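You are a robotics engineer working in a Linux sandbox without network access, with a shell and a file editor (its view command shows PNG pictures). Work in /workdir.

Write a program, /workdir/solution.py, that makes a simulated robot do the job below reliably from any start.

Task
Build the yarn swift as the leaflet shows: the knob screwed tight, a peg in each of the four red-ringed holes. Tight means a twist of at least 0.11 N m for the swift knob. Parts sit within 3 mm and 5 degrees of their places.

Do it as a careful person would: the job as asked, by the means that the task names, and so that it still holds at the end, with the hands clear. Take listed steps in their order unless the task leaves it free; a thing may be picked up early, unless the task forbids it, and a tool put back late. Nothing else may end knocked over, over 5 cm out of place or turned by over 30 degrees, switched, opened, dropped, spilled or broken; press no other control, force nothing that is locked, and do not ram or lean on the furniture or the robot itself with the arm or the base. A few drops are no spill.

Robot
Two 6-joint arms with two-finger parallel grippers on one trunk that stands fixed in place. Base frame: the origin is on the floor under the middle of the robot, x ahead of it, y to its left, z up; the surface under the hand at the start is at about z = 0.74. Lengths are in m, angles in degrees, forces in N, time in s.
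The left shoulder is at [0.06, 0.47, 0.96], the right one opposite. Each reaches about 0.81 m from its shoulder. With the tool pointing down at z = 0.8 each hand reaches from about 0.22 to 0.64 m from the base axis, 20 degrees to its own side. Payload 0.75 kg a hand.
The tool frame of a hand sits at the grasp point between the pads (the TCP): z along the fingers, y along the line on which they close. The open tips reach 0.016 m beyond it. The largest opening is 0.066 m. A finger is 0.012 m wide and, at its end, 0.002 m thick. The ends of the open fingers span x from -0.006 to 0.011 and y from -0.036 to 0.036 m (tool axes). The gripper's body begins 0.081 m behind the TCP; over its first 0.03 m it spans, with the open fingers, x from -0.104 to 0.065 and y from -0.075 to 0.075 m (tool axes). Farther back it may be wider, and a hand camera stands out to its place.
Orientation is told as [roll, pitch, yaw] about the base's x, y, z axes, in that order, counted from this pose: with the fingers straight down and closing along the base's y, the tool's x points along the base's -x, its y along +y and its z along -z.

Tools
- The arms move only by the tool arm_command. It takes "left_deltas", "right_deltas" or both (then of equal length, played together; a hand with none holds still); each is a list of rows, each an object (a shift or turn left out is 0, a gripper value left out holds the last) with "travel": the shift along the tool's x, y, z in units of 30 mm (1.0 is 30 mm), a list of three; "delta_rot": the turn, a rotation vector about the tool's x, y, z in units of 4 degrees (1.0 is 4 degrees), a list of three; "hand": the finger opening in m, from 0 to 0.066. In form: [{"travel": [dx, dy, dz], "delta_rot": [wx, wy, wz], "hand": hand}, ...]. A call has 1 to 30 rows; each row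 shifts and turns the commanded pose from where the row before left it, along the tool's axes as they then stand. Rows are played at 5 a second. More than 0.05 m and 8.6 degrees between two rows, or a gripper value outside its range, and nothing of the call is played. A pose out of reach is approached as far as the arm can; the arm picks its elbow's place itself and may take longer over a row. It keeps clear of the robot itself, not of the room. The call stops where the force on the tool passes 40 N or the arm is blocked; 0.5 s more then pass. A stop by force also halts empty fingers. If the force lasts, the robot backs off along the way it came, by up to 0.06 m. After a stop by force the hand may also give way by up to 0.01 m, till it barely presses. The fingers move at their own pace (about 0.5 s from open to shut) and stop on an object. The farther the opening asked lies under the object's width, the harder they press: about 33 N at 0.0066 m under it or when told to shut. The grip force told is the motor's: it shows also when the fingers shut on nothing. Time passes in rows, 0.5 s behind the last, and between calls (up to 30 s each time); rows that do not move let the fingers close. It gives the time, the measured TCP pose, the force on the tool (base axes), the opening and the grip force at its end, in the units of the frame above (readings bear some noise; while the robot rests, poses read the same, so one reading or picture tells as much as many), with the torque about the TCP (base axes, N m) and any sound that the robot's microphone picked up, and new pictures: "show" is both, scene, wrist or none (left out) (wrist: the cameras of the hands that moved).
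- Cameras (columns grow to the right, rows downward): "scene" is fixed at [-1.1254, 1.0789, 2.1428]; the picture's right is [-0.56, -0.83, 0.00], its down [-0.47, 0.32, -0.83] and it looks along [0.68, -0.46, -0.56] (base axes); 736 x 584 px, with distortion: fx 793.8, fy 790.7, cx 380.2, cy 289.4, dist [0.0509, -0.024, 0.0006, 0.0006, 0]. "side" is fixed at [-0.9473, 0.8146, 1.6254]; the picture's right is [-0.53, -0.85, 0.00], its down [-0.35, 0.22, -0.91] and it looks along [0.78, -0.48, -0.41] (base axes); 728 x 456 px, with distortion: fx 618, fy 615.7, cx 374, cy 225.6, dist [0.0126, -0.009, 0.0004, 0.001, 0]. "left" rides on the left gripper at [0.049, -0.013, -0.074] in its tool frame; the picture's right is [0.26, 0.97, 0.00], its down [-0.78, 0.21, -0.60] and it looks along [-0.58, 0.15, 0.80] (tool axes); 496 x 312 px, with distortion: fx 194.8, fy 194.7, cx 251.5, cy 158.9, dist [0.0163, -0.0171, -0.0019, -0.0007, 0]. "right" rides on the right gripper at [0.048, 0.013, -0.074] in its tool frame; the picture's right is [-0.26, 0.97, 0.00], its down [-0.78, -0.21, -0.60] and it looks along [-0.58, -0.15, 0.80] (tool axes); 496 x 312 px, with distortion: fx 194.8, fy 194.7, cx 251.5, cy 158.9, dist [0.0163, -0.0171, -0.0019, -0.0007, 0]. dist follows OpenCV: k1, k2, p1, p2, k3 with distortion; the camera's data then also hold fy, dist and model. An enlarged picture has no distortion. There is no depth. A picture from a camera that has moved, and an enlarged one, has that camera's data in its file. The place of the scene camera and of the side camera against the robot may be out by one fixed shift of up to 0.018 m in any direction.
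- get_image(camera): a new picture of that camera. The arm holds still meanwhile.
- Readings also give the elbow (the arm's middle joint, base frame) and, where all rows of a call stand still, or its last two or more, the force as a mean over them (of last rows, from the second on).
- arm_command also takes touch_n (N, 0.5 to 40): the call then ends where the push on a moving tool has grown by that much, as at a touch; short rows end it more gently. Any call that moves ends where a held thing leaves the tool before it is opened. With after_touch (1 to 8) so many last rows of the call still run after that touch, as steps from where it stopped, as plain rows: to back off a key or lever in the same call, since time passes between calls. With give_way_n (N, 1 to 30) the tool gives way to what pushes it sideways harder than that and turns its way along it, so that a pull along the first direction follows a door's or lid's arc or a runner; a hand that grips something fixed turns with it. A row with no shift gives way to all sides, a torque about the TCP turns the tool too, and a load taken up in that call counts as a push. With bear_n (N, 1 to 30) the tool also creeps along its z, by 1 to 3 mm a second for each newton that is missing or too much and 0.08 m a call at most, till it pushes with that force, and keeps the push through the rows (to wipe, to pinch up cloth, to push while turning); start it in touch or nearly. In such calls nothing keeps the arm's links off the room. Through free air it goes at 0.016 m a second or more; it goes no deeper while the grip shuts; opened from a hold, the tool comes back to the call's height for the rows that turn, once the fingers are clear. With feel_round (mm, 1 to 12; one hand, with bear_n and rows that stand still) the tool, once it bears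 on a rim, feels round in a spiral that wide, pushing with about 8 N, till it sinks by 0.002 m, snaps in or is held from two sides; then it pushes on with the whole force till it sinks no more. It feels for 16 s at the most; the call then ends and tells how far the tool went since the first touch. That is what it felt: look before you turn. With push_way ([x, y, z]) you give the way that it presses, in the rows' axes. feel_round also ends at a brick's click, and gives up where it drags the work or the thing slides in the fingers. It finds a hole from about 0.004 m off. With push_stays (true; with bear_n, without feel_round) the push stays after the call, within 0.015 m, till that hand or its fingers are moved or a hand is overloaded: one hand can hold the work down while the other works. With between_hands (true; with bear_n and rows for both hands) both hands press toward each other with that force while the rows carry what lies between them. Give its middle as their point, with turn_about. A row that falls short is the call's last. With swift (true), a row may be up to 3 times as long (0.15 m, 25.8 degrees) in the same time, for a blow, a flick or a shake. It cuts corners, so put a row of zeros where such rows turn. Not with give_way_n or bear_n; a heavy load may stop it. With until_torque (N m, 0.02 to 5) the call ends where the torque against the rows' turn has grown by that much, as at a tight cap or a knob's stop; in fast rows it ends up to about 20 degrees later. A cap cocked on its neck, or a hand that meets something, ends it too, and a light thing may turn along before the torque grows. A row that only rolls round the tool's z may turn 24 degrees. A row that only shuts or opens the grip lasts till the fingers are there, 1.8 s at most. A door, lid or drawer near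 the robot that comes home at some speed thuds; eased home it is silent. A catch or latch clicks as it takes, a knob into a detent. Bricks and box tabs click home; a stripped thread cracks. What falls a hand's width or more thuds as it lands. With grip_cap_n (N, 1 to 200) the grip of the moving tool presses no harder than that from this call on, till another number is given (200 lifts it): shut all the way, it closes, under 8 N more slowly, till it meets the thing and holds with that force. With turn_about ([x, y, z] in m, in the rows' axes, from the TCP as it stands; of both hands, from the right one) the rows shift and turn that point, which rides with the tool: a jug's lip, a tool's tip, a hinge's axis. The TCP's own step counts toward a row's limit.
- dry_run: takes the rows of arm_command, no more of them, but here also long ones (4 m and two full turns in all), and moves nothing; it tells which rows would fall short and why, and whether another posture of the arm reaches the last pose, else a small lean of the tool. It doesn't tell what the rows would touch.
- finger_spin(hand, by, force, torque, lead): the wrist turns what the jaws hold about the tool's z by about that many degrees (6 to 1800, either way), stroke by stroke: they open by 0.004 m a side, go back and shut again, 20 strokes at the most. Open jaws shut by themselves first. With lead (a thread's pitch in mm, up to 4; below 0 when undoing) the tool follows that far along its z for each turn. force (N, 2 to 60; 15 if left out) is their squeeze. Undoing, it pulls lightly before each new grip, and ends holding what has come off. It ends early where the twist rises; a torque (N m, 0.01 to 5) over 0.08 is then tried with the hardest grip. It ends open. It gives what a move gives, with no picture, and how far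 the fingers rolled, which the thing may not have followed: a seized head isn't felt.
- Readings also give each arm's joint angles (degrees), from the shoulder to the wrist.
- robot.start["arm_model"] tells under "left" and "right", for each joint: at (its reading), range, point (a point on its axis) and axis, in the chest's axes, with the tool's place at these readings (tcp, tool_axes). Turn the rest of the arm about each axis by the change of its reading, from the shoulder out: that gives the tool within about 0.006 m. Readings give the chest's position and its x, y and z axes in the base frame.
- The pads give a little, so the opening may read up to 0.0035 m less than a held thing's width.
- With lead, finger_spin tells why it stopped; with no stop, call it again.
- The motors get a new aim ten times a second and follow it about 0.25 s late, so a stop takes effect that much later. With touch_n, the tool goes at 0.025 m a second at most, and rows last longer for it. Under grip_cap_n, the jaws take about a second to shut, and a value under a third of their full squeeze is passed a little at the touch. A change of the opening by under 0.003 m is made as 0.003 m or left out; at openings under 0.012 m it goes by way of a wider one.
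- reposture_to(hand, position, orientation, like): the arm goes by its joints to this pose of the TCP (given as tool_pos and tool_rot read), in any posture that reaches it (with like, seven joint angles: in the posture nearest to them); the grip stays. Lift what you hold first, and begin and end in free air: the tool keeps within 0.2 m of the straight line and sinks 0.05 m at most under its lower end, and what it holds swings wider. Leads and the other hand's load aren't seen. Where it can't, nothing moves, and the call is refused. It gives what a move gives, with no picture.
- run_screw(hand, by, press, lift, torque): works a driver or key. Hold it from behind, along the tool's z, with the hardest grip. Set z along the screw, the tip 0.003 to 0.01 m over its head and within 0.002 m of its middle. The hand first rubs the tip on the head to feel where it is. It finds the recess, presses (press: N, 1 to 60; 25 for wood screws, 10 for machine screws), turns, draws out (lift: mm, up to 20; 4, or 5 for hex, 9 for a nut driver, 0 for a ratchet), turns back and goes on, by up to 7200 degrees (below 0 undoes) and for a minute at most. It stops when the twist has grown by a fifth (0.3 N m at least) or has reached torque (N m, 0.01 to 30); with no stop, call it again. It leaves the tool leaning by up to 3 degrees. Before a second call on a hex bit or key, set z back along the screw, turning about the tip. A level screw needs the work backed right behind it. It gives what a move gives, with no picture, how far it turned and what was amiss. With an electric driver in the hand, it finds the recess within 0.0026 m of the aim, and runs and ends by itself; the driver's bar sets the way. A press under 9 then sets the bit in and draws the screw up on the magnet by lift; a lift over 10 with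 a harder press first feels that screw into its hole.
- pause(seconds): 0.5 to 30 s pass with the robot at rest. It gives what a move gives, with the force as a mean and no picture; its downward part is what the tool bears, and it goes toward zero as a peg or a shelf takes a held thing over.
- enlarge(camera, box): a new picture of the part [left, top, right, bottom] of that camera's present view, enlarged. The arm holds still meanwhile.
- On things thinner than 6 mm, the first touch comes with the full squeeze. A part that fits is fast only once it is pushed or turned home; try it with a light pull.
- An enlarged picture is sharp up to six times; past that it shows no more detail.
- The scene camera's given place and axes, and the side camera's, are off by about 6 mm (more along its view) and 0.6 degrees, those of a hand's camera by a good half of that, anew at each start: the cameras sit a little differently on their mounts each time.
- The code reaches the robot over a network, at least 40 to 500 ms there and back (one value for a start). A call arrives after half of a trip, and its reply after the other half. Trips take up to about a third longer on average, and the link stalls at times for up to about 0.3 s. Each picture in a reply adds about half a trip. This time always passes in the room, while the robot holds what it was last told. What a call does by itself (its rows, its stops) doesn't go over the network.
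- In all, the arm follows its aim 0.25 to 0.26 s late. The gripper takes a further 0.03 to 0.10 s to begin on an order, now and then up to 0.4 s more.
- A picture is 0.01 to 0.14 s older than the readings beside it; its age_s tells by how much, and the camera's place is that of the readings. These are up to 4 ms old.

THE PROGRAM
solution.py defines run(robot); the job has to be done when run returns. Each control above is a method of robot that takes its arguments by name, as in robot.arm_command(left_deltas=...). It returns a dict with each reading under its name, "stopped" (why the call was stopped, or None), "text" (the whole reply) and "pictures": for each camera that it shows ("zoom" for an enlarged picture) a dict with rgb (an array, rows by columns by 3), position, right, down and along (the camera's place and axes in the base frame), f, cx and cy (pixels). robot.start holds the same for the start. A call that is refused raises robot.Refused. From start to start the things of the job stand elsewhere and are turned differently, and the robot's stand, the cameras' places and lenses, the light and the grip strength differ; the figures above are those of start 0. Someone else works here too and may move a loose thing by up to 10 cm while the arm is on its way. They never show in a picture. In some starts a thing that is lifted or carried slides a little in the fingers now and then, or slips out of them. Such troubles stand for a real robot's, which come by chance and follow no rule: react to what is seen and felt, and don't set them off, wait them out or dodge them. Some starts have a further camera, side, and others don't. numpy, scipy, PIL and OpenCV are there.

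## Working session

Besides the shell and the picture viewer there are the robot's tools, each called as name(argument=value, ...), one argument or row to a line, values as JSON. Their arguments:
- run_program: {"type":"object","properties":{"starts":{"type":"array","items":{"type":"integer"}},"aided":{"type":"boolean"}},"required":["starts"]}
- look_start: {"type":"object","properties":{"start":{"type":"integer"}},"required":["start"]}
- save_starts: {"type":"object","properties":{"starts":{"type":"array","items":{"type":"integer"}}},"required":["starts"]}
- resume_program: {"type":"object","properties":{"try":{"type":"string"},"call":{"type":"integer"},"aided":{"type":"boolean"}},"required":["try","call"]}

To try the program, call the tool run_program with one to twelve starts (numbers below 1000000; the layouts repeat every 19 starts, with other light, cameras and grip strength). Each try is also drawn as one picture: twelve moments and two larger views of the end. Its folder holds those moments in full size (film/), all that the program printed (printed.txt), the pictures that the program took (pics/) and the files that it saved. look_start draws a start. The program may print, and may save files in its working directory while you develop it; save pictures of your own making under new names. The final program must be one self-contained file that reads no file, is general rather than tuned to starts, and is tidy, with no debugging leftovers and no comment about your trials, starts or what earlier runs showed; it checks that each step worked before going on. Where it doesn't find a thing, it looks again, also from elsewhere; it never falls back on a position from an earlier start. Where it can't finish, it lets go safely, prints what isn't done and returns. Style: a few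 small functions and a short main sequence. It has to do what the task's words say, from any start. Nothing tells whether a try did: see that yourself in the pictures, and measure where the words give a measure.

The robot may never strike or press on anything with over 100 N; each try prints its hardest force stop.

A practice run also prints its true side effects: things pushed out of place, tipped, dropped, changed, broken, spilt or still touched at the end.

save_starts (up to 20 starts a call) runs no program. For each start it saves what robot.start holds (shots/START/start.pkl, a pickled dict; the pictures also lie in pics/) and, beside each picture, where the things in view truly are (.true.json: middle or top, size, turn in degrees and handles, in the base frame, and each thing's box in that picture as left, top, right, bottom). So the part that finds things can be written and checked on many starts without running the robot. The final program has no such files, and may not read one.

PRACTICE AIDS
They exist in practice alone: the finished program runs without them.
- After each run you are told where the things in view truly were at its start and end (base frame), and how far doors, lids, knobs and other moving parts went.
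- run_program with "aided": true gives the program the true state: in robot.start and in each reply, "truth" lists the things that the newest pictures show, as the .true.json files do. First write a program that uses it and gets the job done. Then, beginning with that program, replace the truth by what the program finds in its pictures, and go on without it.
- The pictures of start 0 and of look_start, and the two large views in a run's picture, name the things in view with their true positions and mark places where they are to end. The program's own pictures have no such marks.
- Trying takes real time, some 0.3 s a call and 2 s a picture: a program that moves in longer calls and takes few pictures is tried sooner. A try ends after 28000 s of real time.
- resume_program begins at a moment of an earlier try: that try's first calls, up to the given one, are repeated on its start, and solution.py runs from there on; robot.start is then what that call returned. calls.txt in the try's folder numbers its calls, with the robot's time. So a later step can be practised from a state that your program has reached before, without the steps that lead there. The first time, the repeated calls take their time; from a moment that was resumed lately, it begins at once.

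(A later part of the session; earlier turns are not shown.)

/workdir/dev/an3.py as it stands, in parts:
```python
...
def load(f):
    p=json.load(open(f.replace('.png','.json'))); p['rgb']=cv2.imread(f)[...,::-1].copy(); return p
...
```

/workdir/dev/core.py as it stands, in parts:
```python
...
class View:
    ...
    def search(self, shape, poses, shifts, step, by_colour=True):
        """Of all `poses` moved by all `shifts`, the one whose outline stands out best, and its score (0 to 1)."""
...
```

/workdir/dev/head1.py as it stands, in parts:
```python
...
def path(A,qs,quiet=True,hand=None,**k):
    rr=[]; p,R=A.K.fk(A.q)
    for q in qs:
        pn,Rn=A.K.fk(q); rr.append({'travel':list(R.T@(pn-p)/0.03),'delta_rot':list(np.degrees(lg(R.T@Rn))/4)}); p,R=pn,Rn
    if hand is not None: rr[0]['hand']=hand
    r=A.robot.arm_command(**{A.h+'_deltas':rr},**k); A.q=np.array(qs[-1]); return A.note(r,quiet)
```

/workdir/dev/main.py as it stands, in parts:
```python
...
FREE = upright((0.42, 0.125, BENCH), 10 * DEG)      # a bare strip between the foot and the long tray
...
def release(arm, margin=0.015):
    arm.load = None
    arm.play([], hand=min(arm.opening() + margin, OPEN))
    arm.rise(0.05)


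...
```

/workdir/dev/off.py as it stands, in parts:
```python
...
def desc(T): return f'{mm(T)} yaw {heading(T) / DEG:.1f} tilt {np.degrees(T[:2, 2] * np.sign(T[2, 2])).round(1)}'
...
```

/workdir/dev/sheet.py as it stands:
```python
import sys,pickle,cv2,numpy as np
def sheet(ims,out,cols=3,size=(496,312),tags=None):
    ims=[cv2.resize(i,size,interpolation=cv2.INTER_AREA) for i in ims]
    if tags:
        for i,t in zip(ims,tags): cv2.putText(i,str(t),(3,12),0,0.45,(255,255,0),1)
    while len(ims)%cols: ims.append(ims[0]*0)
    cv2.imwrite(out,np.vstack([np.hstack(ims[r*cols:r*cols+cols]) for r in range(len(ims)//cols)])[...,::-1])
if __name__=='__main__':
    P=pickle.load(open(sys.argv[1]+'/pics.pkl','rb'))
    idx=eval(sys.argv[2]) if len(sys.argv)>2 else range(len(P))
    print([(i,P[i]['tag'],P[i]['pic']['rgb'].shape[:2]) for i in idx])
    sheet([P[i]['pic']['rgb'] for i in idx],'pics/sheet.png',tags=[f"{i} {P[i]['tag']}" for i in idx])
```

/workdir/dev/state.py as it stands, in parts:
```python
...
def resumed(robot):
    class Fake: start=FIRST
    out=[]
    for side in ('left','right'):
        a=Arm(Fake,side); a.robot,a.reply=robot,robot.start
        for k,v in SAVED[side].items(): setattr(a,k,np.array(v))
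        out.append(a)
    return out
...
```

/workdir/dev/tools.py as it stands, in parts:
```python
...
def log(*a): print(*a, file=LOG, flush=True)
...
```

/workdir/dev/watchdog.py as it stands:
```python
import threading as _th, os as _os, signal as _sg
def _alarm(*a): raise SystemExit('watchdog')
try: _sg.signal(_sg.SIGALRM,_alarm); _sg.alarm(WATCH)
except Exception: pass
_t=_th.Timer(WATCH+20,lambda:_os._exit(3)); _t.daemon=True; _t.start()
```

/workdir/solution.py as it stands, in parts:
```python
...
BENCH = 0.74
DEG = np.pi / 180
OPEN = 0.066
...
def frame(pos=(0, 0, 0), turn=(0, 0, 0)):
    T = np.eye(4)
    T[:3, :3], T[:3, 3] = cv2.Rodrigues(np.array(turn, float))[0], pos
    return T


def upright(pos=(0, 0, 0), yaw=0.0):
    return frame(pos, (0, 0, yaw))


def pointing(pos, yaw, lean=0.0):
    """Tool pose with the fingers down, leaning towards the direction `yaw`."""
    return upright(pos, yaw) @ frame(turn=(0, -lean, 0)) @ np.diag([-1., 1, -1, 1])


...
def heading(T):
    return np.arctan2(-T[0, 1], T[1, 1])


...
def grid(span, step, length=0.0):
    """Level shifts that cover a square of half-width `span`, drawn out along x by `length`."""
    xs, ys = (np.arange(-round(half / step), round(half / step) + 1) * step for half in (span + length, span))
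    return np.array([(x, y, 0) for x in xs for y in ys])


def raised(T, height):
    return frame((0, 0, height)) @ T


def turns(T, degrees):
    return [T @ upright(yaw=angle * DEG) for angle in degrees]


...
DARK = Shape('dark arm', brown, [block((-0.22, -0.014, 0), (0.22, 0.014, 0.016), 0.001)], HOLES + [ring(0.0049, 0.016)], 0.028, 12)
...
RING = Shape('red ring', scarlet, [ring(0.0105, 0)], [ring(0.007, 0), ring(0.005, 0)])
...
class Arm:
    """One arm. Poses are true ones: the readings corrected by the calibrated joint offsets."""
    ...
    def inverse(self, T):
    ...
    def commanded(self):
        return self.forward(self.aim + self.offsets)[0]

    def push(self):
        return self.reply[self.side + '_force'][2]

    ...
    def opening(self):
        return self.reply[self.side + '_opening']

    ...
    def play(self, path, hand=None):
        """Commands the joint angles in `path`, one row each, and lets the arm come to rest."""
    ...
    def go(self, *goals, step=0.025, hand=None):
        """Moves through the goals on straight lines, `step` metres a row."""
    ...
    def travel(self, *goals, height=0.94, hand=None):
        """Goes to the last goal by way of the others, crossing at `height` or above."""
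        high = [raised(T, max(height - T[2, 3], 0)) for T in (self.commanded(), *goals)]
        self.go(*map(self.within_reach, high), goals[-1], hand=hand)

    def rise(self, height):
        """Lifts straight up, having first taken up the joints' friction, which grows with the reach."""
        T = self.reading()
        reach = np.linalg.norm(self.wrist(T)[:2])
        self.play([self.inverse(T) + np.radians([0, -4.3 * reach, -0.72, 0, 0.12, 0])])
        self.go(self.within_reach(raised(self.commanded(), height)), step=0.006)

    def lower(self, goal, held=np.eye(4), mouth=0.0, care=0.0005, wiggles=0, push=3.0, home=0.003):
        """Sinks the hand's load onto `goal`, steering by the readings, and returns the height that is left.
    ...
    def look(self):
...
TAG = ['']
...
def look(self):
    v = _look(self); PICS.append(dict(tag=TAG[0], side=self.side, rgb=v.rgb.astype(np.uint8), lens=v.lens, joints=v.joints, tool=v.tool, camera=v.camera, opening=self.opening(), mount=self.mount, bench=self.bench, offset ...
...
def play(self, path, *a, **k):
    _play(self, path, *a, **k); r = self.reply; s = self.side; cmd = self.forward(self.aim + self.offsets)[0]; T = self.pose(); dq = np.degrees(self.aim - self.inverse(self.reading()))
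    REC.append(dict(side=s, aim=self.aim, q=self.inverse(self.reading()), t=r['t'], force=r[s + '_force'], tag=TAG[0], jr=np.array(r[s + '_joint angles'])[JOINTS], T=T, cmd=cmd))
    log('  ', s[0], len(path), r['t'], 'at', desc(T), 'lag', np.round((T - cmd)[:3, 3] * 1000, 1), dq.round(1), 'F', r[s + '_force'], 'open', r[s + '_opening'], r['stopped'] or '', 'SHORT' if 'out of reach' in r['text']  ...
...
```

```bash
cd /workdir; cat > dev/t20.py <<'E'
import re,glob
for f in sorted(glob.glob('runs/02[1-7]_*/log.txt')+glob.glob('runs/01[67]_*/log.txt'),key=lambda f:(int(re.search(r'start(\d+)',f)[1]),f)):
    out=[]
    for l in open(f):
        m=re.match(r'held (\w+)( arm)? ([\d.]+) \[([^\]]*)\] \[([^\]]*)\]',l)
        if m:
            d=[float(x) for x in m[4].split()]
            if d[2]<-2 and float(m[3])>0.6: out.append(f'{m[1][:2]}{d[2]:.0f}')
        if 'held thing left' in l and l.startswith('TROUBLE'): out.append('OUT')
    if out: print(f.split('/')[1],' '.join(out))
E
python3 dev/t20.py; grep -h -A3 "held thing left" runs/022_start40/log.txt | cut -c1-170; grep -B4 "held thing left" runs/022_start40/log.txt | cut -c1-170;  grep -B4 -A2 "held thing left" runs/026_start9/log.txt | cut -c1-170; grep -A2 "held thing left" runs/027_start{2,5,9,17}/log.txt | cut -c1-190
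```

```text
027_start0 co-3 pa-3
017_start2 OUT
027_start2 OUT
027_start5 OUT
027_start7 da-3
026_start9 OUT
027_start9 co-3 OUT pa-2 da-4
026_start10 co-2
026_start12 pa-4
026_start13 da-4
027_start17 OUT
022_start40 OUT OUT
TROUBLE the left arm stopped in row 8 (left hand): the held thing left the tool; the commanded pose is now the measured one 384.8
   l 0 386.3 at [566.2 272.8 800.1] yaw -5.6 tilt [-16.    1.5] lag [-0.4  0.4 -0.2] [ 0.  -0.   0.  -0.1 -0.2  0.1] F [0.4, 1.1, -1.4] open 0.015  
   l 1 387.8 at [569.2 272.  809.7] yaw -5.5 tilt [-16.7   1.6] lag [ -5.5   2.8 -13. ] [ 0.  -1.1 -0.4  0.1 -0.3 -0.1] F [0.5, 0.1, -2.9] open 0.015  
   l 9 390.9 at [570.2 271.9 857.2] yaw -5.4 tilt [-16.8   1.6] lag [ -4.5   2.6 -15.5] [ 0.  -1.2 -0.8  0.3  0.3 -0.3] F [0.3, -0.5, -4.0] open 0.015  
--
TROUBLE the left arm stopped in row 4 (left hand): the held thing left the tool; the commanded pose is now the measured one 579.9
   l 0 581.3 at [386.6 266.4 848.4] yaw -0.1 tilt [-16.1  -0.6] lag [0.7 0.6 0.2] [ 0.   0.  -0.   0.4  0.1 -0.2] F [0.7, -0.1, 0.1] open 0.015  
   l 1 582.8 at [390.1 264.5 857. ] yaw -0.0 tilt [-17.    0.1] lag [-3.3  2.9 -8.2] [ 0.1 -0.9 -0.5 -0.2  0.1  0.2] F [-0.2, -0.3, -4.4] open 0.015  
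   l 10 586.1 at [390.1 263.7 906. ] yaw 0.2 tilt [-17.   0.] lag [-3.3  2.2 -9.2] [-0.1 -0.8 -0.7  0.1  0.2 -0.5] F [0.3, -0.8, -4.2] open 0.015  
   l 1 377.2 at [565.  272.9 769.9] yaw -5.9 tilt [-16.4   1.7] lag [-5.2  1.  -5.7] [-0.  -0.2 -0.7 -0.5 -0.   0.7] F [-1.5, 0.3, 2.8] open 0.0435  
   l 1 378.6 at [565.4 272.9 767.8] yaw -6.0 tilt [-16.4   1.8] lag [-4.8  1.  -5.8] [ 0.  -0.3 -0.5 -0.6 -0.1  0.8] F [-1.9, 1.1, 2.1] open 0.0435  
   l 0 380.1 at [565.  273.6 767. ] yaw -5.6 tilt [-16.3   1.5] lag [-5.1  1.7 -6.6] [-0.  -0.4 -0.6 -0.2 -0.2  0.2] F [-3.8, 1.0, 3.6] open 0.0276  
   l 1 381.7 at [564.7 273.4 768.2] yaw -5.6 tilt [-16.1   1.4] lag [-10.1   3.9 -21.2] [-0.  -1.8 -0.6 -0.2 -0.3  0.2] F [0.5, 0.2, -4.0] open 0.0276  
TROUBLE the left arm stopped in row 8 (left hand): the held thing left the tool; the commanded pose is now the measured one 384.8
--
   l 1 571.2 at [567.4 338.  765. ] yaw -5.9 tilt [-17.    1.8] lag [-10.7   3.  -21.2] [-0.1 -1.9 -0.8  0.4  0.  -0.4] F [0.0, 0.0, -4.8] open 0.0274  
   l 6 573.7 at [568.4 336.9 797.3] yaw -6.0 tilt [-17.    1.9] lag [ -9.7   1.9 -24. ] [-0.1 -2.1 -0.9  0.2  0.4 -0.2] F [2.1, -1.1, -5.3] open 0.0272  
held dark arm 0.5 0.87 [  0.25  -0.33 -14.18] [-0.04 -0.24 -0.2 ] [-13.2  -0.3  39.8]
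   l 9 577.6 at [386.1 339.  820.3] yaw 0.1 tilt [-15.1  -0.8] lag [-3.9  2.1 -9.7] [ 0.1 -1.6  0.1 -0.3 -0.4  0.2] F [5.6, -1.8, -4.0] open 0.0272  
TROUBLE the left arm stopped in row 4 (left hand): the held thing left the tool; the commanded pose is now the measured one 579.9
   l 0 334.8 at [558.7 279.9 765.1] yaw 10.5 tilt [-16.5  -3. ] lag [-3.8  1.7 -7.5] [ 0.  -0.6 -0.5 -0.   0.3 -0.2] F [-6.5, 3.7, 2.0] open 0.0275  
   l 1 336.1 at [559.1 279.9 766. ] yaw 10.6 tilt [-16.3  -3.1] lag [ -9.5   4.4 -22.3] [ 0.  -2.1 -0.4 -0.1 -0.3  0. ] F [-1.6, 1.0, -4.3] open 0.0275  
   l 6 338.5 at [558.7 279.  799. ] yaw 10.4 tilt [-16.4  -2.8] lag [ -9.9   3.5 -24.3] [-0.  -2.  -1.2 -0.2  0.5  0.2] F [2.7, -2.0, -5.2] open 0.0275  
held pale arm 0.89 [-0.4   0.52 -1.13] [-0.   -0.25  0.02] [-10.8   0.5  21.7]
TROUBLE the left arm stopped in row 5 (left hand): the held thing left the tool; the commanded pose is now the measured one 341.5
   l 0 342.8 at [469.2 279.  814.2] yaw 5.2 tilt [-16.5  -1.8] lag [ 0.7 -0.8  0.1] [-0.1 -0.  -0.   0.2  0.4 -0.2] F [1.8, -0.8, -0.9] open 0.015  
   l 1 344.2 at [473.3 276.9 822.6] yaw 5.4 tilt [-17.5  -1.3] lag [-3.5  2.  -8.8] [-0.  -0.9 -0.3  0.1  0.  -0.3] F [0.9, 0.5, -4.8] open 0.015  
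runs/027_start2/log.txt:TROUBLE the left arm stopped in row 8 (left hand): the held thing left the tool; the commanded pose is now the measured one 617.3
runs/027_start2/log.txt-   l 0 618.7 at [409.6 102.7 794.3] yaw 11.1 tilt [-16.3  -3.5] lag [-0.2  0.7  0. ] [-0.  -0.   0.1  0.1 -0.3 -0.1] F [-2.2, 1.6, -0.7] open 0.015  
runs/027_start2/log.txt-   l 1 620.2 at [411.9 100.3 804. ] yaw 11.2 tilt [-16.9  -2.9] lag [ -3.6   5.2 -12.2] [ 0.  -1.1 -0.4 -0.  -0.3  0. ] F [-0.5, -1.1, -3.6] open 0.015  
--
runs/027_start5/log.txt:TROUBLE the left arm stopped in row 6 (left hand): the held thing left the tool; the commanded pose is now the measured one 544.5
runs/027_start5/log.txt-   l 0 546.0 at [433.3 115.8 790.3] yaw 11.5 tilt [-16.3  -3.3] lag [ 0.1 -0.8  0.2] [-0.   0.   0.  -0.1  0.1  0.1] F [-0.5, 0.9, 0.4] open 0.015  
runs/027_start5/log.txt-   l 1 547.2 at [436.5 111.8 800.8] yaw 11.7 tilt [-17.   -2.5] lag [ -3.2   3.4 -11.8] [-0.  -1.2 -0.1 -0.1 -0.2 -0. ] F [1.0, -1.1, -3.4] open 0.015  
--
runs/027_start9/log.txt:TROUBLE the left arm stopped in row 6 (left hand): the held thing left the tool; the commanded pose is now the measured one 347.6
runs/027_start9/log.txt-   l 0 348.9 at [560.7 278.3 800.2] yaw 10.4 tilt [-16.4  -2.9] lag [-1.4  0.1 -0.8] [ 0.  -0.  -0.  -0.3 -0.3  0.2] F [-3.6, 1.6, 0.0] open 0.015  
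runs/027_start9/log.txt-   l 1 350.3 at [564.6 275.7 811.5] yaw 10.4 tilt [-17.3  -2.3] lag [ -4.6   1.2 -12.2] [-0.  -1.2 -0.1 -0.3 -0.3  0.2] F [3.8, -1.7, -3.4] open 0.015  
--
runs/027_start17/log.txt:TROUBLE the left arm stopped in row 10 (left hand): the held thing left the tool; the commanded pose is now the measured one 537.5
runs/027_start17/log.txt-   l 0 538.8 at [462.9 436.  800. ] yaw 10.3 tilt [-16.5  -3.1] lag [-0.5 -0.4 -0.1] [-0.  -0.   0.  -0.2 -0.2  0.2] F [-1.9, 0.2, 0.0] open 0.0152  
runs/027_start17/log.txt-   l 1 540.2 at [465.5 435.6 805.8] yaw 10.4 tilt [-17.2  -3. ] lag [-6.2  0.7 -7.9] [ 0.  -0.7 -0.6 -0.2 -0.   0.1] F [0.9, -0.5, -3.3] open 0.0152  
```

```bash
cd /workdir; for s in 17 5 9 2; do awk '/ROLL/,/TROUBLE/' runs/027_start$s/log.txt | cut -c1-170 | grep -E -B2 -A1 "^   l 0" | sed -n '2,3p;6,9p'; echo; done; cat dev/state.py; cat dev/x5.py | head -20
```

```text
   l 1 709.6 at [418.4 255.5 758.3] yaw -3.2 tilt [ 0.1 -0.1] lag [-3.3  1.1 -3.4] [-0.2 -0.4 -0.2  0.2 -0.2 -0.5] F [-1.2, 1.2, 2.5] open 0.05  
   l 0 711.0 at [419.  255.3 757.8] yaw -3.3 tilt [0.  0.1] lag [-2.8  0.9 -3.9] [-0.1 -0.4 -0.2  0.   0.  -0.2] F [-3.7, 2.3, 3.3] open 0.0155  
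   l 1 748.0 at [419.4 126.6 767.3] yaw 10.4 tilt [-6.5 36.1] lag [-4.4  2.8 -6.9] [-0.1 -0.5 -0.7 -0.4  0.3  0.1] F [-3.1, 2.3, 0.9] open 0.0155  
   l 1 749.4 at [419.1 126.6 764.2] yaw 10.5 tilt [-6.2 36. ] lag [-5.2  4.  -8.1] [-0.  -0.5 -0.8 -0.1  0.3 -0.2] F [-3.5, 1.8, 3.1] open 0.0155  
   l 0 751.2 at [419.1 126.6 764.2] yaw 10.5 tilt [-6.2 36. ] lag [-5.2  4.  -8.1] [-0.  -0.5 -0.8 -0.1  0.3 -0.2] F [1.4, 0.4, 0.5] open 0.0326  
   l 20 756.4 at [408.6 174.4 763.6] yaw 9.9 tilt [-5.7 36.1] lag [ -6.2  -2.5 -12.6] [-0.8 -1.7  0.2 -0.4  0.3  0.1] F [3.7, -3.8, -3.7] open 0.0322  

   l 1 415.7 at [601.9 412.4 766.6] yaw -0.1 tilt [-0.1 -0. ] lag [-3.7  0.7 -4. ] [ 0.1 -0.2 -0.5 -0.1 -0.1 -0. ] F [-0.6, 0.5, 2.2] open 0.0495  
   l 0 416.9 at [601.5 412.5 765.7] yaw -0.1 tilt [ 0. -0.] lag [-4.1  0.8 -4.9] [ 0.1 -0.2 -0.5 -0.1 -0.1 -0. ] F [-4.1, 0.4, 4.3] open 0.0276  
   l 1 462.7 at [421.5 123.9 766.6] yaw 10.8 tilt [-6.6 36.4] lag [-2.2 -0.7 -2. ] [-0.1 -0.2 -0.  -0.  -0.2 -1.3] F [0.4, -0.9, 4.8] open 0.0276  
   l 1 464.0 at [421.5 124.  766.6] yaw 10.7 tilt [-6.7 36.5] lag [-1.2 -1.3  0.1] [-0.1 -0.   0.  -0.1 -0.1 -1.6] F [1.2, -0.2, 5.7] open 0.0276  
   l 0 465.2 at [420.6 125.2 765. ] yaw 9.2 tilt [-6.4 36.2] lag [-2.1 -0.1 -1.6] [-0.1 -0.1  0.   0.7 -0.2 -1. ] F [0.7, -1.0, 2.0] open 0.0315  
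   l 20 470.3 at [406.2 174.2 763.7] yaw 8.5 tilt [-5.4 36.3] lag [-6.9 -5.3 -6.9] [-0.9 -1.1  0.4  0.4 -0.4 -0.5] F [3.8, -3.7, -0.9] open 0.0309  

   l 1 513.4 at [567.  347.8 766.9] yaw 10.1 tilt [ 0.2 -0. ] lag [-3.2  0.7 -5.6] [-0.1 -0.6  0.   0.1 -0.4  0. ] F [-2.2, 1.0, 2.8] open 0.0495  
   l 0 514.8 at [567.3 347.5 766. ] yaw 10.1 tilt [ 0.  -0.1] lag [-2.9  0.4 -6.4] [-0.1 -0.7 -0.1  0.3 -0.1 -0.1] F [-4.7, 1.1, 2.3] open 0.0275  
   l 1 553.1 at [420.  125.4 768. ] yaw 10.4 tilt [-6.3 36.1] lag [-6.2  2.9 -7.9] [-0.2 -0.5 -0.7  0.4  0.2 -0.5] F [-3.4, 3.3, 1.4] open 0.0275  
   l 1 554.5 at [420.6 124.8 766. ] yaw 10.4 tilt [-6.5 36.3] lag [-5.6  2.6 -7.8] [-0.2 -0.5 -0.7 -0.2  0.2  0. ] F [-2.4, 1.9, 2.2] open 0.0275  
   l 0 556.2 at [420.2 125.1 765.6] yaw 10.4 tilt [-6.4 36.2] lag [-6.   2.9 -8.2] [-0.2 -0.5 -0.6  0.3  0.3 -0.5] F [-0.8, 1.8, -0.4] open 0.0315  
   l 19 561.2 at [411.3 178.6 763.5] yaw 10.9 tilt [-6.2 36. ] lag [ -5.4   2.2 -14.3] [-0.2 -1.7 -0.1 -0.2  0.5 -0.1] F [4.0, -2.3, -5.5] open 0.0315  

   l 1 465.1 at [585.2 271.9 766.3] yaw -6.0 tilt [-0.4 -0. ] lag [-2.7  1.9 -5.4] [ 0.  -0.4 -0.3  0.1 -0.1  0.3] F [-2.9, 0.9, 2.4] open 0.0495  
   l 0 466.6 at [585.2 272.3 766. ] yaw -5.6 tilt [-0.3  0.1] lag [-2.6  2.3 -5.7] [ 0.1 -0.5 -0.2 -0.  -0.2  0.1] F [-3.0, 2.1, 4.9] open 0.0275  
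   l 1 510.5 at [420.6 124.8 767.1] yaw 10.6 tilt [-6.4 36.4] lag [-2.4  0.8 -4.6] [-0.  -0.5  0.1  0.9 -0.2 -1.7] F [-0.8, 1.0, 3.1] open 0.0275  
   l 1 511.9 at [420.4 124.8 765.5] yaw 10.7 tilt [-6.5 36.4] lag [-2.2  0.6 -4.2] [-0.1 -0.5  0.1  0.8 -0.1 -1.8] F [-0.8, 0.3, 1.9] open 0.0275  
   l 0 513.4 at [421.2 125.  765.5] yaw 9.4 tilt [-6.7 36.3] lag [-1.3  0.8 -4.2] [-0.  -0.5  0.1  0.7  0.  -0.7] F [-0.9, 1.4, 1.5] open 0.0317  
   l 20 518.7 at [408.6 174.7 764. ] yaw 9.6 tilt [-5.6 36.4] lag [-4.5 -3.7 -9.7] [-0.6 -1.6  0.8  0.9 -0.3 -1.3] F [3.8, -4.2, -1.3] open 0.0312  

"""state.py run call_time -> dev/st.py : the arms' state for a resumed try"""
import sys,pickle,numpy as np
run,t=sys.argv[1],float(sys.argv[2]); n=int(run.split('start')[1])
P=pickle.load(open(f'/workdir/runs/{run}/pics.pkl','rb')); R=pickle.load(open(f'/workdir/runs/{run}/rec.pkl','rb'))
s=pickle.load(open(f'/workdir/shots/{n}/start.pkl','rb'))
keep={k:v for k,v in s.items() if k.startswith(('left_','right_','chest','arm_model'))}
keep['pictures']={k:{a:np.array(s['pictures'][k][a]).tolist() for a in ('position','right','down','along')} for k in ('left','right')}
arms={}
for side in ('left','right'):
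    p=[p for p in P if p['side']==side][-1]; r=[r for r in R if r['side']==side and r['t']<=t][-1]
    arms[side]=dict(offsets=p['offsets'].tolist(),mount=p['mount'].tolist(),bench=np.array(p['bench']).tolist(),aim=r['aim'].tolist())
open('/workdir/dev/st.py','w').write(f'''
FIRST={keep!r}
SAVED={arms!r}
def resumed(robot):
    class Fake: start=FIRST
    out=[]
    for side in ('left','right'):
        a=Arm(Fake,side); a.robot,a.reply=robot,robot.start
        for k,v in SAVED[side].items(): setattr(a,k,np.array(v))
        out.append(a)
    return out
''')
def tr(robot, tag):
    r = robot.get_image(camera='right')
    log('TRUTH', tag, [(t['name'][:4], t['centre'], t.get('yaw'), t.get('tilt'), t['foot_top_z']) for t in r.get('truth', []) if t['name'] in ('pale swift arm', 'dark swift arm', 'swift foot', 'bearing collar')])
def zoom(arm, point, name, half=45):
    v = arm.look(); u = v.pixels(np.array([point]))[0]
    box = [int(u[0] - half * 1.59), int(u[1] - half), int(u[0] + half * 1.59), int(u[1] + half)]
    box = [max(box[0], 0), max(box[1], 0), min(box[2], 495), min(box[3], 311)]
    p = arm.robot.enlarge(camera=arm.side, box=box)['pictures']['zoom']
    cv2.imwrite(name + '.png', p['rgb'][..., ::-1])
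def run(robot):
    try: work(robot)
    except Trouble as t: print('TROUBLE', t); log('TROUBLE', t)
    finally: dump()
def work(robot):
    L, R = resumed(robot); TAG[0] = 'joint'
    R.foot = upright((0.4211, -0.0223, BENCH), 56.7 * DEG)
    R.reposture(R.inverse(pointing((0.3, -0.55, 1.02), 0)))
    swift = locate_swift(R, upright((0.4203, -0.0227, BENCH + ARMS)))
    tr(robot, 'start')
    dark = facing(swift @ upright(yaw=90 * DEG), 90 * DEG, np.pi)
```

```bash
cd /workdir; grep -nE " (46[2-5]\.[0-9]|45[0-9]\.[0-9]|4[34][0-9]\.[0-9]) s" runs/027_start5/calls.txt | head -30; awk '/ROLL/,/TROUBLE/' runs/027_start5/log.txt | cut -c1-150 | grep -vE "^   l 1 "; python3 -c "import mujoco" ; ls shots | head -30 | tr '\n' ' '
```

```text
252:252 436.5 s arm_command
253:253 442.4 s arm_command
254:254 443.7 s arm_command
255:255 444.9 s arm_command
256:256 446.2 s arm_command
257:257 447.4 s arm_command
258:258 448.7 s arm_command
259:259 450.0 s arm_command
260:260 451.2 s arm_command
261:261 452.5 s arm_command
262:262 453.8 s arm_command
263:263 455.0 s arm_command
264:264 456.3 s arm_command
265:265 457.7 s arm_command
266:266 458.9 s arm_command
269:269 462.7 s arm_command
270:270 464.0 s arm_command
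271:271 465.2 s arm_command
ROLL [602.3 411.  747.1] yaw -0.2 tilt [0. 0.]
   l 6 391.5 at [597.8 410.8 809.4] yaw -0.4 tilt [ 0.9 -0. ] lag [-4.5 -0.2 -7.2] [-0.  -0.3 -0.8 -0.1  0.2  0.2] F [-9.0, 0.6, 0.8] open 0.0495  
   l 0 416.9 at [601.5 412.5 765.7] yaw -0.1 tilt [ 0. -0.] lag [-4.1  0.8 -4.9] [ 0.1 -0.2 -0.5 -0.1 -0.1 -0. ] F [-4.1, 0.4, 4.3] open 0.0276  
   l 6 420.5 at [602.7 411.7 799.6] yaw -0.2 tilt [0.2 0. ] lag [ -9.7   0.4 -27.1] [-0.  -2.5 -0.6 -0.1 -0.   0. ] F [3.3, 0.2, -4.9] open 0.0276  
   l 9 423.3 at [407.2 414.3 818.6] yaw 0.1 tilt [ 1.9 -0.2] lag [ -2.8   2.7 -10.9] [ 0.4 -2.   0.3 -0.1 -0.3  0.3] F [6.6, -1.3, -3.6] open 0.0276  
   l 14 427.2 at [405.4 130.1 892.3] yaw -0.3 tilt [ 0.9 -0.6] lag [-4.6  5.1 -7.2] [ 0.1  0.1 -1.7 -0.2  0.4  0.5] F [-5.8, 5.3, -1.7] open 0.0276  
   l 7 429.7 at [417.  127.2 815.4] yaw 9.8 tilt [ 0.6 -0.6] lag [-3.   2.2 -4.1] [-0.1 -0.3 -0.4 -0.  -0.2  0.1] F [-1.3, 0.9, 0.9] open 0.0276  
   l 54 442.4 at [414.2 130.5 790.8] yaw 11.3 tilt [-4.7 35.4] lag [ -5.8   5.5 -15.2] [ 0.3 -1.6 -0.3  0.7 -0.6 -0.5] F [5.9, -3.8, -6.0] open 0.0276
   l 0 465.2 at [420.6 125.2 765. ] yaw 9.2 tilt [-6.4 36.2] lag [-2.1 -0.1 -1.6] [-0.1 -0.1  0.   0.7 -0.2 -1. ] F [0.7, -1.0, 2.0] open 0.0315  
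   l 20 470.3 at [406.2 174.2 763.7] yaw 8.5 tilt [-5.4 36.3] lag [-6.9 -5.3 -6.9] [-0.9 -1.1  0.4  0.4 -0.4 -0.5] F [3.8, -3.7, -0.9] open 0.0309  
   l 0 471.4 at [406.2 174.5 763.7] yaw 8.6 tilt [-5.5 36.3] lag [-6.9 -5.  -6.9] [-0.9 -1.1  0.3  0.3 -0.3 -0.4] F [2.4, -4.0, -0.6] open 0.0312  
   l 16 476.9 at [409.2 172.  814.6] yaw 7.9 tilt [-5.5 36.7] lag [ -5.9   2.5 -14.6] [ 0.  -1.7 -0.3 -0.2 -0.2  0.6] F [1.3, -1.9, -4.2] open 0.0315 
TROUBLE rolled on purpose 476.9
0 1 10 11 12 13 14 15 16 17 18 2 3 4 5 6 7 8 9 
```

```bash
cd /workdir; python3 dev/state.py 027_start5 442.5; cat > dev/x9.py <<'E'

def snap(arm, name):
    v = arm.look(); cv2.imwrite(name + '.png', v.rgb[..., ::-1].astype(np.uint8)); return v
def regrip(arm, name):
    arm.travel(raised(FREE @ pointing((0, 0, 0.0195), 0), 0.1), height=0.86, hand=OPEN)
    v = snap(arm, name + 'z')
    sc, T = v.search(DARK, turns(FREE, np.arange(-6, 6.1, 1)), np.array([(0, y, 0) for y in np.arange(-0.06, 0.07, 0.002)]), 0.003)
    face = v.search(RING, [T @ upright((0.15, 0, 0.016))], grid(0.008, 0.001, 0.04) @ T[:3, :3].T, 0.0012)
    grip = pointing((0, 0, 0.0195), 0)
    if face[0] > 0.25: T = upright((*(face[1] @ frame((-0.15, 0, 0)))[:2, 3], BENCH), heading(T))
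    arm.go(raised(T @ grip, 0.035)); arm.lower(T, np.linalg.inv(grip), mouth=0.02, care=0.003); arm.play([], hand=0.0)
    log('RESULT', name, 'face', round(face[0], 2), 'width', arm.opening(), desc(T), round(sc, 2))
    arm.rise(0.035)
def variant(arm, name, angle, height, opening, sweep, step=0.004):
    aslant = frame((0, 0, height), (-angle * DEG, 0, 0)) @ pointing((0, 0, 0), 0)
    arm.go(raised(FREE @ aslant, 0.035), step=0.016)
    left = arm.lower(FREE, np.linalg.inv(aslant), care=0.004)
    log('LEFT', name, left, arm.push()); snap(arm, name + 'a')
    arm.play([], hand=opening); snap(arm, name + 'b')
    for k in range(2):
        arm.go(frame(FREE[:3, :3] @ np.array(sweep) / 2) @ arm.commanded(), step=step); snap(arm, name + 'cd'[k])
    release(arm, 0)
    regrip(arm, name)
def run(robot):
    L, R = resumed(robot); TAG[0] = 'roll'
    variant(L, 'A', 40, 0.022, 0.031, (0, 0.05, 0.004))
    variant(L, 'B', 52, 0.022, 0.031, (0, 0.05, 0.004))
    variant(L, 'C', 58, 0.024, 0.033, (0, 0.05, 0.004))
E
python3 dev/logs.py 3000 st x9; python3 -c "import ast;ast.parse(open('/workdir/solution.py').read())"
python3 - <<'E'
exec(open('/workdir/dev/off.py').read()); exec(open('/workdir/dev/main.py').read())
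class R: start=pickle.load(open('/workdir/shots/5/start.pkl','rb'))
a=Arm(R,'left')
for ang in (0,20,40,52,58,65,75):
    try: print(ang,np.degrees(a.inverse(FREE@frame((0,0,0.03),(-ang*DEG,0,0))@pointing((0,0,0),0))))
    except Trouble as t: print(ang,t)
print(R.start['arm_model']['left']['range'])
E
```

```text
0 [43.77 43.44 80.46  0.05 56.14 53.71]
20 [38.57 36.9  96.63 24.19 33.63 29.78]
40 [ 32.9   36.47 107.61  78.54  28.75 -26.53]
52 [ 29.72  39.3  111.36 102.71  38.45 -52.67]
58 [ 28.31  41.52 112.36 109.69  45.01 -60.75]
65 [ 26.89  44.69 112.75 115.1   53.21 -67.47]
75 [ 25.37  50.08 111.84 119.77  65.2  -73.83]
[[-175.0, 175.0], [-104.0, 70.0], [0.0, 0.0], [2.0, 178.0], [-175.0, 175.0], [-105.0, 126.0], [-175.0, 175.0]]
```

resume_program(
  try="027_start5",
  call=253,
)

```text
start 5: the program crashed; ended at 503 s after 42 calls; force stops 0; side effects: none; picture: runs/028_start5/film.png
truly, at the start (base frame, m): swift foot middle [0.555, 0.07, 0.775], turned 28.0 degrees; bearing collar middle [0.571, -0.178, 0.75], turned 149.0 degrees; pale swift arm middle [0.598, 0.345, 0.754], turned 0.0 degrees; dark swift arm middle [0.598, 0.411, 0.754], turned 0.0 degrees; yarn peg middle [0.421, -0.393, 0.803], turned -82.0 degrees; yarn peg middle [0.48, -0.385, 0.803], turned -82.0 degrees; yarn peg middle [0.54, -0.377, 0.803], turned -82.0 degrees; yarn peg middle [0.599, -0.369, 0.803], turned -82.0 degrees; swift knob middle [0.479, -0.176, 0.751], turned 71.0 degrees; peg tray middle [0.505, -0.346, 0.752], turned -82.0 degrees
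truly, at the end (base frame, m): swift foot middle [0.415, -0.032, 0.775], turned 56.0 degrees; bearing collar middle [0.415, -0.032, 0.772], turned 169.0 degrees; pale swift arm middle [0.415, -0.032, 0.79], turned -11.0 degrees; dark swift arm middle [0.418, 0.118, 0.748], turned 10.0 degrees; yarn peg middle [0.421, -0.393, 0.803], turned -82.0 degrees; yarn peg middle [0.48, -0.385, 0.803], turned -82.0 degrees; yarn peg middle [0.54, -0.377, 0.803], turned -82.0 degrees; yarn peg middle [0.599, -0.369, 0.803], turned -82.0 degrees; swift knob middle [0.479, -0.176, 0.751], turned 71.0 degrees; long tray middle [0.598, 0.378, 0.745], turned -90.0 degrees; peg tray middle [0.505, -0.346, 0.752], turned -82.0 degrees
Traceback (most recent call last):
  File "solution.py", line 1185, in run
    try: _run(robot); log('END', round(time.time() - T0))
         ~~~~^^^^^^^
  File "solution.py", line 1180, in run
    variant(L, 'A', 40, 0.022, 0.031, (0, 0.05, 0.004))
    ~~~~~~~^^^^^^^^^^^^^^^^^^^^^^^^^^^^^^^^^^^^^^^^^^^^
  File "solution.py", line 1177, in variant
    regrip(arm, name)
    ~~~~~~^^^^^^^^^^^
  File "solution.py", line 1167, in regrip
    arm.rise(0.035)
    ~~~~~~~~^^^^^^^
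  File "solution.py", line 467, in rise
    self.go(self.within_reach(raised(self.commanded(), height)), step=0.006)
    ~~~~~~~^^^^^^^^^^^^^^^^^^^^^^^^^^^^^^^^^^^^^^^^^^^^^^^^^^^^^^^^^^^^^^^^^
  File "solution.py", line 449, in go
    self.play(path[1:], hand)
    ~~~~~~~~~^^^^^^^^^^^^^^^^
  File "solution.py", line 553, in play
    _play(self, path, *a, **k); r = self.reply; s = self.side; cmd = self.forward(self.aim + self.offsets)[0]; T = self.pose(); dq = np.degrees(self.aim - self.inverse(self.reading()))
    ~~~~~^^^^^^^^^^^^^^^^^^^^^
  File "solution.py", line 426, in play
    raise Trouble(f'the {self.side} arm {self.reply["stopped"]}')
<run_path>.Trouble: the left arm stopped in row 5 (left hand): the held thing left the tool; the commanded pose is now the measured one
```

```bash
cd /workdir; cat > dev/t21.py <<'E'
import sys,glob,cv2,os; sys.path.insert(0,'/workdir/dev')
from sheet import sheet
fs=sorted(glob.glob(f'/workdir/runs/{sys.argv[1]}/[A-Z]*.png'))
if len(sys.argv)>2: fs=[f for f in fs if os.path.basename(f)[0] in sys.argv[2]]
ims=[cv2.imread(f)[20:260,90:410,::-1].copy() for f in fs]
W=5; import numpy as np
for im,f in zip(ims,fs): cv2.putText(im,os.path.basename(f)[:-4],(4,16),0,0.5,(255,255,0),1)
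while len(ims)%W: ims.append(ims[0]*0)
cv2.imwrite('/workdir/pics/sheet.png',np.vstack([np.hstack(ims[i:i+W]) for i in range(0,len(ims),W)])[...,::-1])
E
python3 dev/t21.py 028_start5; grep -v "^   l 1 " runs/028_start5/log.txt | cut -c1-160
```

```text
   l 2 443.9 at [416.  128.7 792.4] yaw 10.7 tilt [-5.4 35.8] lag [-4.   3.7 -4.6] [ 0.2 -0.2 -0.4  1.1 -0.5 -1. ] F [1.1, 0.5, -0.5] open 0.0276  
LEFT A 0.005047342398065924 6.0
   l 0 455.3 at [418.4 125.4 763.8] yaw 9.1 tilt [-6.1 36.3] lag [-5.6  2.1 -2.9] [-0.1  0.1 -0.7  0.5 -0.2 -0.5] F [-3.7, 2.0, 3.0] open 0.0306  
   l 10 458.6 at [413.1 143.3 763.4] yaw 8.5 tilt [-5.8 36.4] lag [-6.5 -4.7 -5.3] [-0.9 -0.7  0.2  0.3 -0.1 -0.5] F [3.6, -5.2, -0.7] open 0.0297  
   l 9 461.7 at [408.9 170.4 763.5] yaw 8.9 tilt [-5.7 36.2] lag [-6.3 -2.2 -7.2] [-0.6 -0.9  0.1  0.7  0.  -0.8] F [4.2, -4.0, -0.9] open 0.03  
   l 0 463.0 at [408.9 170.7 763.6] yaw 8.9 tilt [-5.7 36.2] lag [-6.3 -1.9 -7.1] [-0.6 -0.8  0.   0.7 -0.  -0.8] F [4.6, -3.9, -1.6] open 0.0303  
   l 16 468.6 at [412.6 170.4 817.1] yaw 8.4 tilt [-5.9 36.4] lag [ -5.3   4.8 -12.4] [ 0.3 -1.2 -0.6  0.2 -0.2  0.2] F [2.1, -2.5, -4.1] open 0.0306  
   l 30 476.3 at [416.8 129.7 854.1] yaw 9.9 tilt [ 0.9 -0.5] lag [-3.2  4.7 -5.4] [ 0.2 -0.  -1.1 -0.2  0.1  0.4] F [-4.6, 5.3, -0.4] open 0.0657  
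   l 3 478.2 at [422.4 123.6 788.5] yaw 10.2 tilt [ 0.8 -0.6] lag [-1.3  5.  -6. ] [ 0.4 -0.5 -0.5 -0.1 -0.1  0.2] F [-2.5, 1.9, 1.7] open 0.0657  
   l 0 500.0 at [424.4 118.4 759.5] yaw 9.8 tilt [-0.1 -0.1] lag [-3.1  3.  -5. ] [-0.  -0.3 -0.5  0.1 -0.1  0.2] F [-2.1, 2.0, 2.6] open 0.0276  
RESULT A face 0.66 width 0.0276 [423.8 118.7 740. ] yaw 10.0 tilt [0. 0.] 0.54
```

View /workdir/pics/sheet.png

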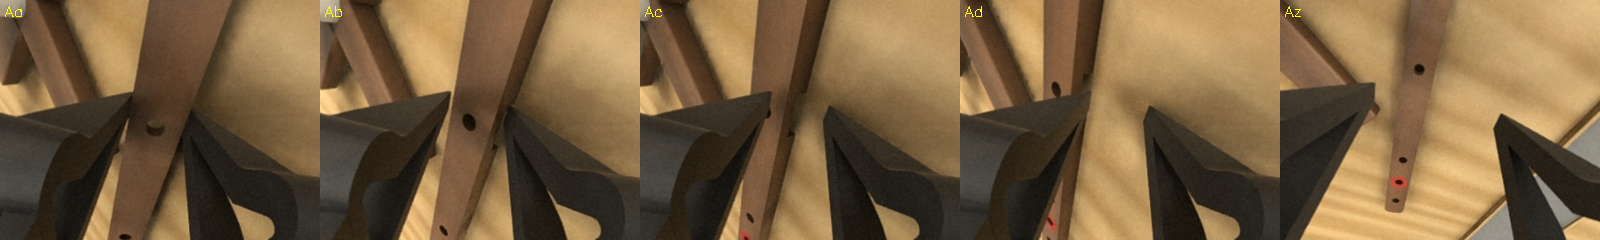

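```bash
cd /workdir; python3 - <<'E'
s=open('/workdir/dev/x9.py').read()
s=s.replace("    arm.rise(0.035)\n","    try: arm.rise(0.035)\n    except Trouble: log('slipped'); release(arm); regrip(arm, name + 'y')\n")
s=s[:s.index("    variant(L, 'A'")]+"""    variant(L, 'B', 54, 0.022, 0.031, (0, 0.05, 0.004))
    variant(L, 'C', 62, 0.028, 0.033, (0, 0.05, 0.0))
    variant(L, 'D', 70, 0.04, 0.04, (0, 0.05, 0.0))
"""
open('/workdir/dev/x9.py','w').write(s)
E
python3 dev/logs.py 3000 st x9
```

```text
(no output)
```

resume_program(
  try="027_start5",
  call=253,
)

```text
start 5: the program ran to its end; ended at 657 s after 132 calls; force stops 0; side effects: swift high is still touched; picture: runs/029_start5/film.png
truly, at the start (base frame, m): swift foot middle [0.555, 0.07, 0.775], turned 28.0 degrees; bearing collar middle [0.571, -0.178, 0.75], turned 149.0 degrees; pale swift arm middle [0.598, 0.345, 0.754], turned 0.0 degrees; dark swift arm middle [0.598, 0.411, 0.754], turned 0.0 degrees; yarn peg middle [0.421, -0.393, 0.803], turned -82.0 degrees; yarn peg middle [0.48, -0.385, 0.803], turned -82.0 degrees; yarn peg middle [0.54, -0.377, 0.803], turned -82.0 degrees; yarn peg middle [0.599, -0.369, 0.803], turned -82.0 degrees; swift knob middle [0.479, -0.176, 0.751], turned 71.0 degrees; peg tray middle [0.505, -0.346, 0.752], turned -82.0 degrees
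truly, at the end (base frame, m): swift foot middle [0.415, -0.032, 0.775], turned 56.0 degrees; bearing collar middle [0.415, -0.032, 0.772], turned 169.0 degrees; pale swift arm middle [0.415, -0.032, 0.79], turned -10.0 degrees; dark swift arm middle [0.42, 0.108, 0.782], turned 14.0 degrees; yarn peg middle [0.421, -0.393, 0.803], turned -82.0 degrees; yarn peg middle [0.48, -0.385, 0.803], turned -82.0 degrees; yarn peg middle [0.54, -0.377, 0.803], turned -82.0 degrees; yarn peg middle [0.599, -0.369, 0.803], turned -82.0 degrees; swift knob middle [0.479, -0.176, 0.751], turned 71.0 degrees; long tray middle [0.598, 0.378, 0.745], turned -90.0 degrees; peg tray middle [0.505, -0.346, 0.752], turned -82.0 degrees
```

```bash
cd /workdir; python3 dev/t21.py 029_start5; grep -E -B1 "LEFT|RESULT|slipped" runs/029_start5/log.txt | cut -c1-160
```

```text
   l 1 459.7 at [421.8 123.7 764.6] yaw 10.2 tilt [-8.5 45.9] lag [-4.2  1.6 -0.9] [-0.   0.3 -0.7  0.1 -0.1 -0.8] F [-2.0, 1.9, 6.5] open 0.0276  
LEFT B 0.0026300817462336923 6.5
--
   l 0 504.1 at [421.  144.  757.5] yaw 11.2 tilt [-0.  -0.1] lag [-3.9  2.1 -5.5] [-0.1 -0.4 -0.5  0.   0.1  0.2] F [-3.2, 1.7, 2.4] open 0.0276  
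RESULT B face 0.13 width 0.0276 [420. 143. 740.] yaw 11.0 tilt [0. 0.] 0.56
--
   l 1 531.8 at [421.4 125.2 772.1] yaw 9.1 tilt [-9.  49.9] lag [-4.2  2.3 -3.3] [ 0.   0.  -0.6  0.5  0.3 -0.1] F [-3.8, 2.3, 5.5] open 0.0276  
LEFT C 0.004134131919597328 5.5
--
   l 0 579.0 at [420.6 103.7 757.5] yaw 14.0 tilt [-0.  -0.1] lag [-3.9  1.9 -4.8] [-0.2 -0.4 -0.3  0.1 -0.3  0. ] F [-5.2, 4.2, 3.2] open 0.0276  
RESULT C face 0.14 width 0.0276 [420. 103. 740.] yaw 14.0 tilt [0. 0.] 0.54
--
   l 1 607.4 at [420.8 123.5 786. ] yaw 10.7 tilt [-9.3 53.1] lag [-4.9 -1.  -2.7] [-0.3  0.  -0.3  0.7  0.4 -1.5] F [-3.6, 2.0, 7.9] open 0.0276  
LEFT D 0.0060233335284568534 7.9
--
   l 0 653.7 at [418.5 105.1 759.6] yaw 14.1 tilt [-0.  -0.1] lag [-2.   4.8 -4.9] [ 0.1 -0.2 -0.7  0.2  0.   0.2] F [-2.0, 1.6, 5.1] open 0.0276  
RESULT D face 0.15 width 0.0276 [420. 105. 740.] yaw 14.0 tilt [0. 0.] 0.54
```

View /workdir/pics/sheet.png

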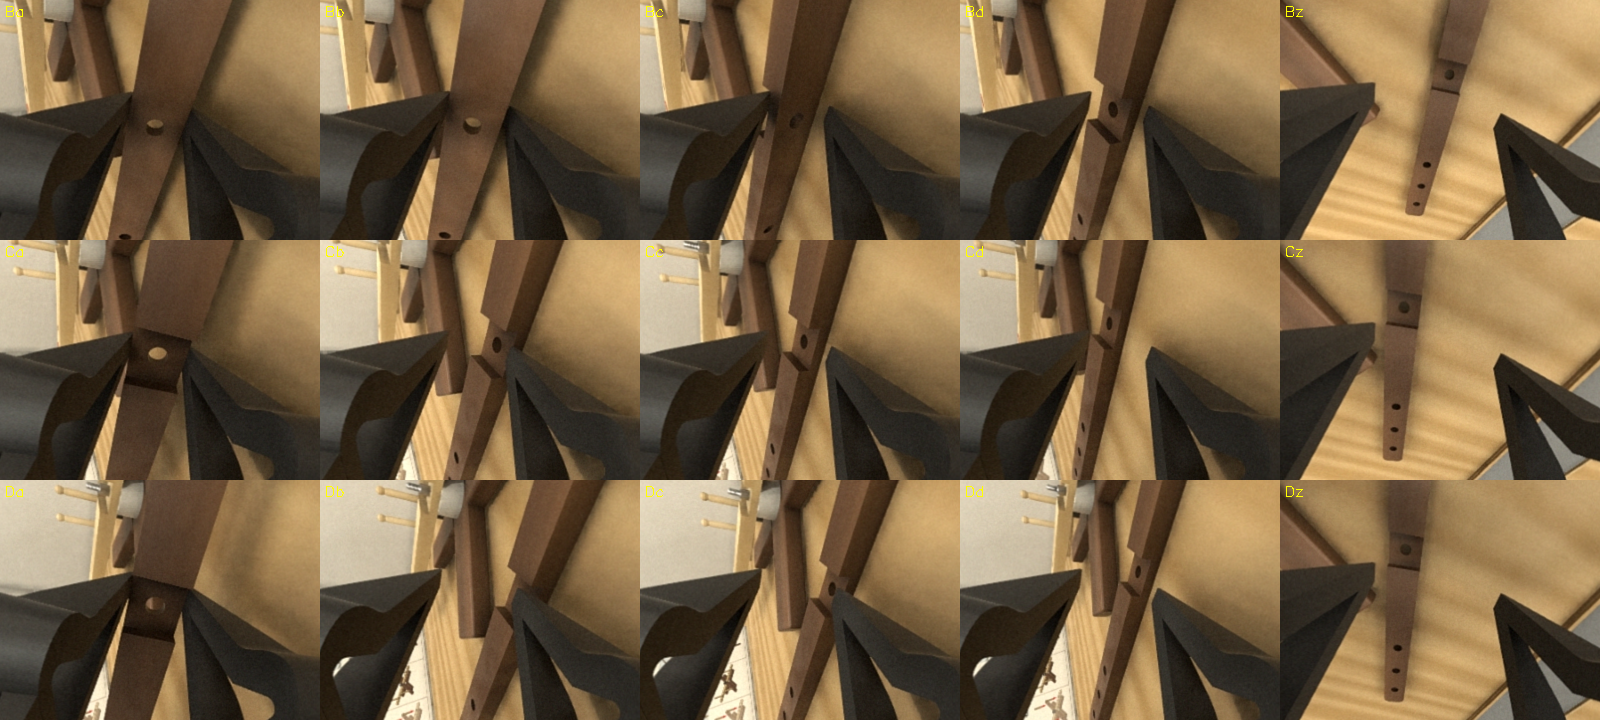

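```bash
cd /workdir; python3 - <<'E'
s=open('/workdir/dev/x9.py').read()
s=s.replace("    grip = pointing((0, 0, 0.0195), 0)\n    if face[0] > 0.25: T = upright((*(face[1] @ frame((-0.15, 0, 0)))[:2, 3], BENCH), heading(T))\n","    grip = pointing((-0.025, 0, 0.0195), 0)\n")
s=s.replace("aslant = frame((0, 0, height)","aslant = frame((x, 0, height)").replace("sweep, step=0.004):","sweep, x=-0.025, step=0.004):")
s=s[:s.index("    variant(L, 'B'")]+"""    variant(L, 'B', 54, 0.02, 0.031, (0, 0.055, 0.004), 0)
    for name, angle in zip('CDEFGH', (54, 54, 50, 50, 54, 54)): variant(L, name, angle, 0.02, 0.031, (0, 0.055, 0.004))
"""
open('/workdir/dev/x9.py','w').write(s)
E
python3 dev/logs.py 3000 st x9
```

```text
(no output)
```

resume_program(
  try="027_start5",
  call=253,
)

```text
start 5: the program crashed; ended at 626 s after 117 calls; force stops 0; side effects: none; picture: runs/030_start5/film.png
truly, at the start (base frame, m): swift foot middle [0.555, 0.07, 0.775], turned 28.0 degrees; bearing collar middle [0.571, -0.178, 0.75], turned 149.0 degrees; pale swift arm middle [0.598, 0.345, 0.754], turned 0.0 degrees; dark swift arm middle [0.598, 0.411, 0.754], turned 0.0 degrees; yarn peg middle [0.421, -0.393, 0.803], turned -82.0 degrees; yarn peg middle [0.48, -0.385, 0.803], turned -82.0 degrees; yarn peg middle [0.54, -0.377, 0.803], turned -82.0 degrees; yarn peg middle [0.599, -0.369, 0.803], turned -82.0 degrees; swift knob middle [0.479, -0.176, 0.751], turned 71.0 degrees; peg tray middle [0.505, -0.346, 0.752], turned -82.0 degrees
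truly, at the end (base frame, m): swift foot middle [0.415, -0.032, 0.775], turned 56.0 degrees; bearing collar middle [0.415, -0.032, 0.772], turned 169.0 degrees; pale swift arm middle [0.415, -0.032, 0.79], turned -11.0 degrees; dark swift arm middle [0.414, 0.121, 0.754], turned 4.0 degrees; yarn peg middle [0.421, -0.393, 0.803], turned -82.0 degrees; yarn peg middle [0.48, -0.385, 0.803], turned -82.0 degrees; yarn peg middle [0.54, -0.377, 0.803], turned -82.0 degrees; yarn peg middle [0.599, -0.369, 0.803], turned -82.0 degrees; swift knob middle [0.479, -0.176, 0.751], turned 71.0 degrees; long tray middle [0.598, 0.378, 0.745], turned -90.0 degrees; peg tray middle [0.505, -0.346, 0.752], turned -82.0 degrees
Traceback (most recent call last):
  File "solution.py", line 1184, in run
    try: _run(robot); log('END', round(time.time() - T0))
         ~~~~^^^^^^^
  File "solution.py", line 1181, in run
    for name, angle in zip('CDEFGH', (54, 54, 50, 50, 54, 54)): variant(L, name, angle, 0.02, 0.031, (0, 0.055, 0.004))
                                                                ~~~~~~~^^^^^^^^^^^^^^^^^^^^^^^^^^^^^^^^^^^^^^^^^^^^^^^^
  File "solution.py", line 1170, in variant
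    arm.go(raised(FREE @ aslant, 0.035), step=0.016)
    ~~~~~~^^^^^^^^^^^^^^^^^^^^^^^^^^^^^^^^^^^^^^^^^^
  File "solution.py", line 449, in go
    self.play(path[1:], hand)
    ~~~~~~~~~^^^^^^^^^^^^^^^^
  File "solution.py", line 553, in play
    _play(self, path, *a, **k); r = self.reply; s = self.side; cmd = self.forward(self.aim + self.offsets)[0]; T = self.pose(); dq = np.degrees(self.aim - self.inverse(self.reading()))
    ~~~~~^^^^^^^^^^^^^^^^^^^^^
  File "solution.py", line 426, in play
    raise Trouble(f'the {self.side} arm {self.reply["stopped"]}')
<run_path>.Trouble: the left arm stopped in row 16 (left hand): the held thing left the tool; the commanded pose is now the measured one
```

```bash
cd /workdir; python3 dev/t21.py 030_start5 CDEF; grep -E "LEFT|RESULT|slipped" runs/030_start5/log.txt | cut -c1-160
```

```text
LEFT B 0.00472773850337993 10.0
RESULT B face 0.14 width 0.0273 [420. 145. 740.] yaw 12.0 tilt [0. 0.] 0.55
slipped
RESULT By face 0.13 width 0.0273 [420. 155. 740.] yaw 11.0 tilt [0. 0.] 0.54
LEFT C 0.0020150386340013204 6.6
RESULT C face 0.12 width 0.0273 [420. 103. 740.] yaw 13.0 tilt [0. 0.] 0.54
```

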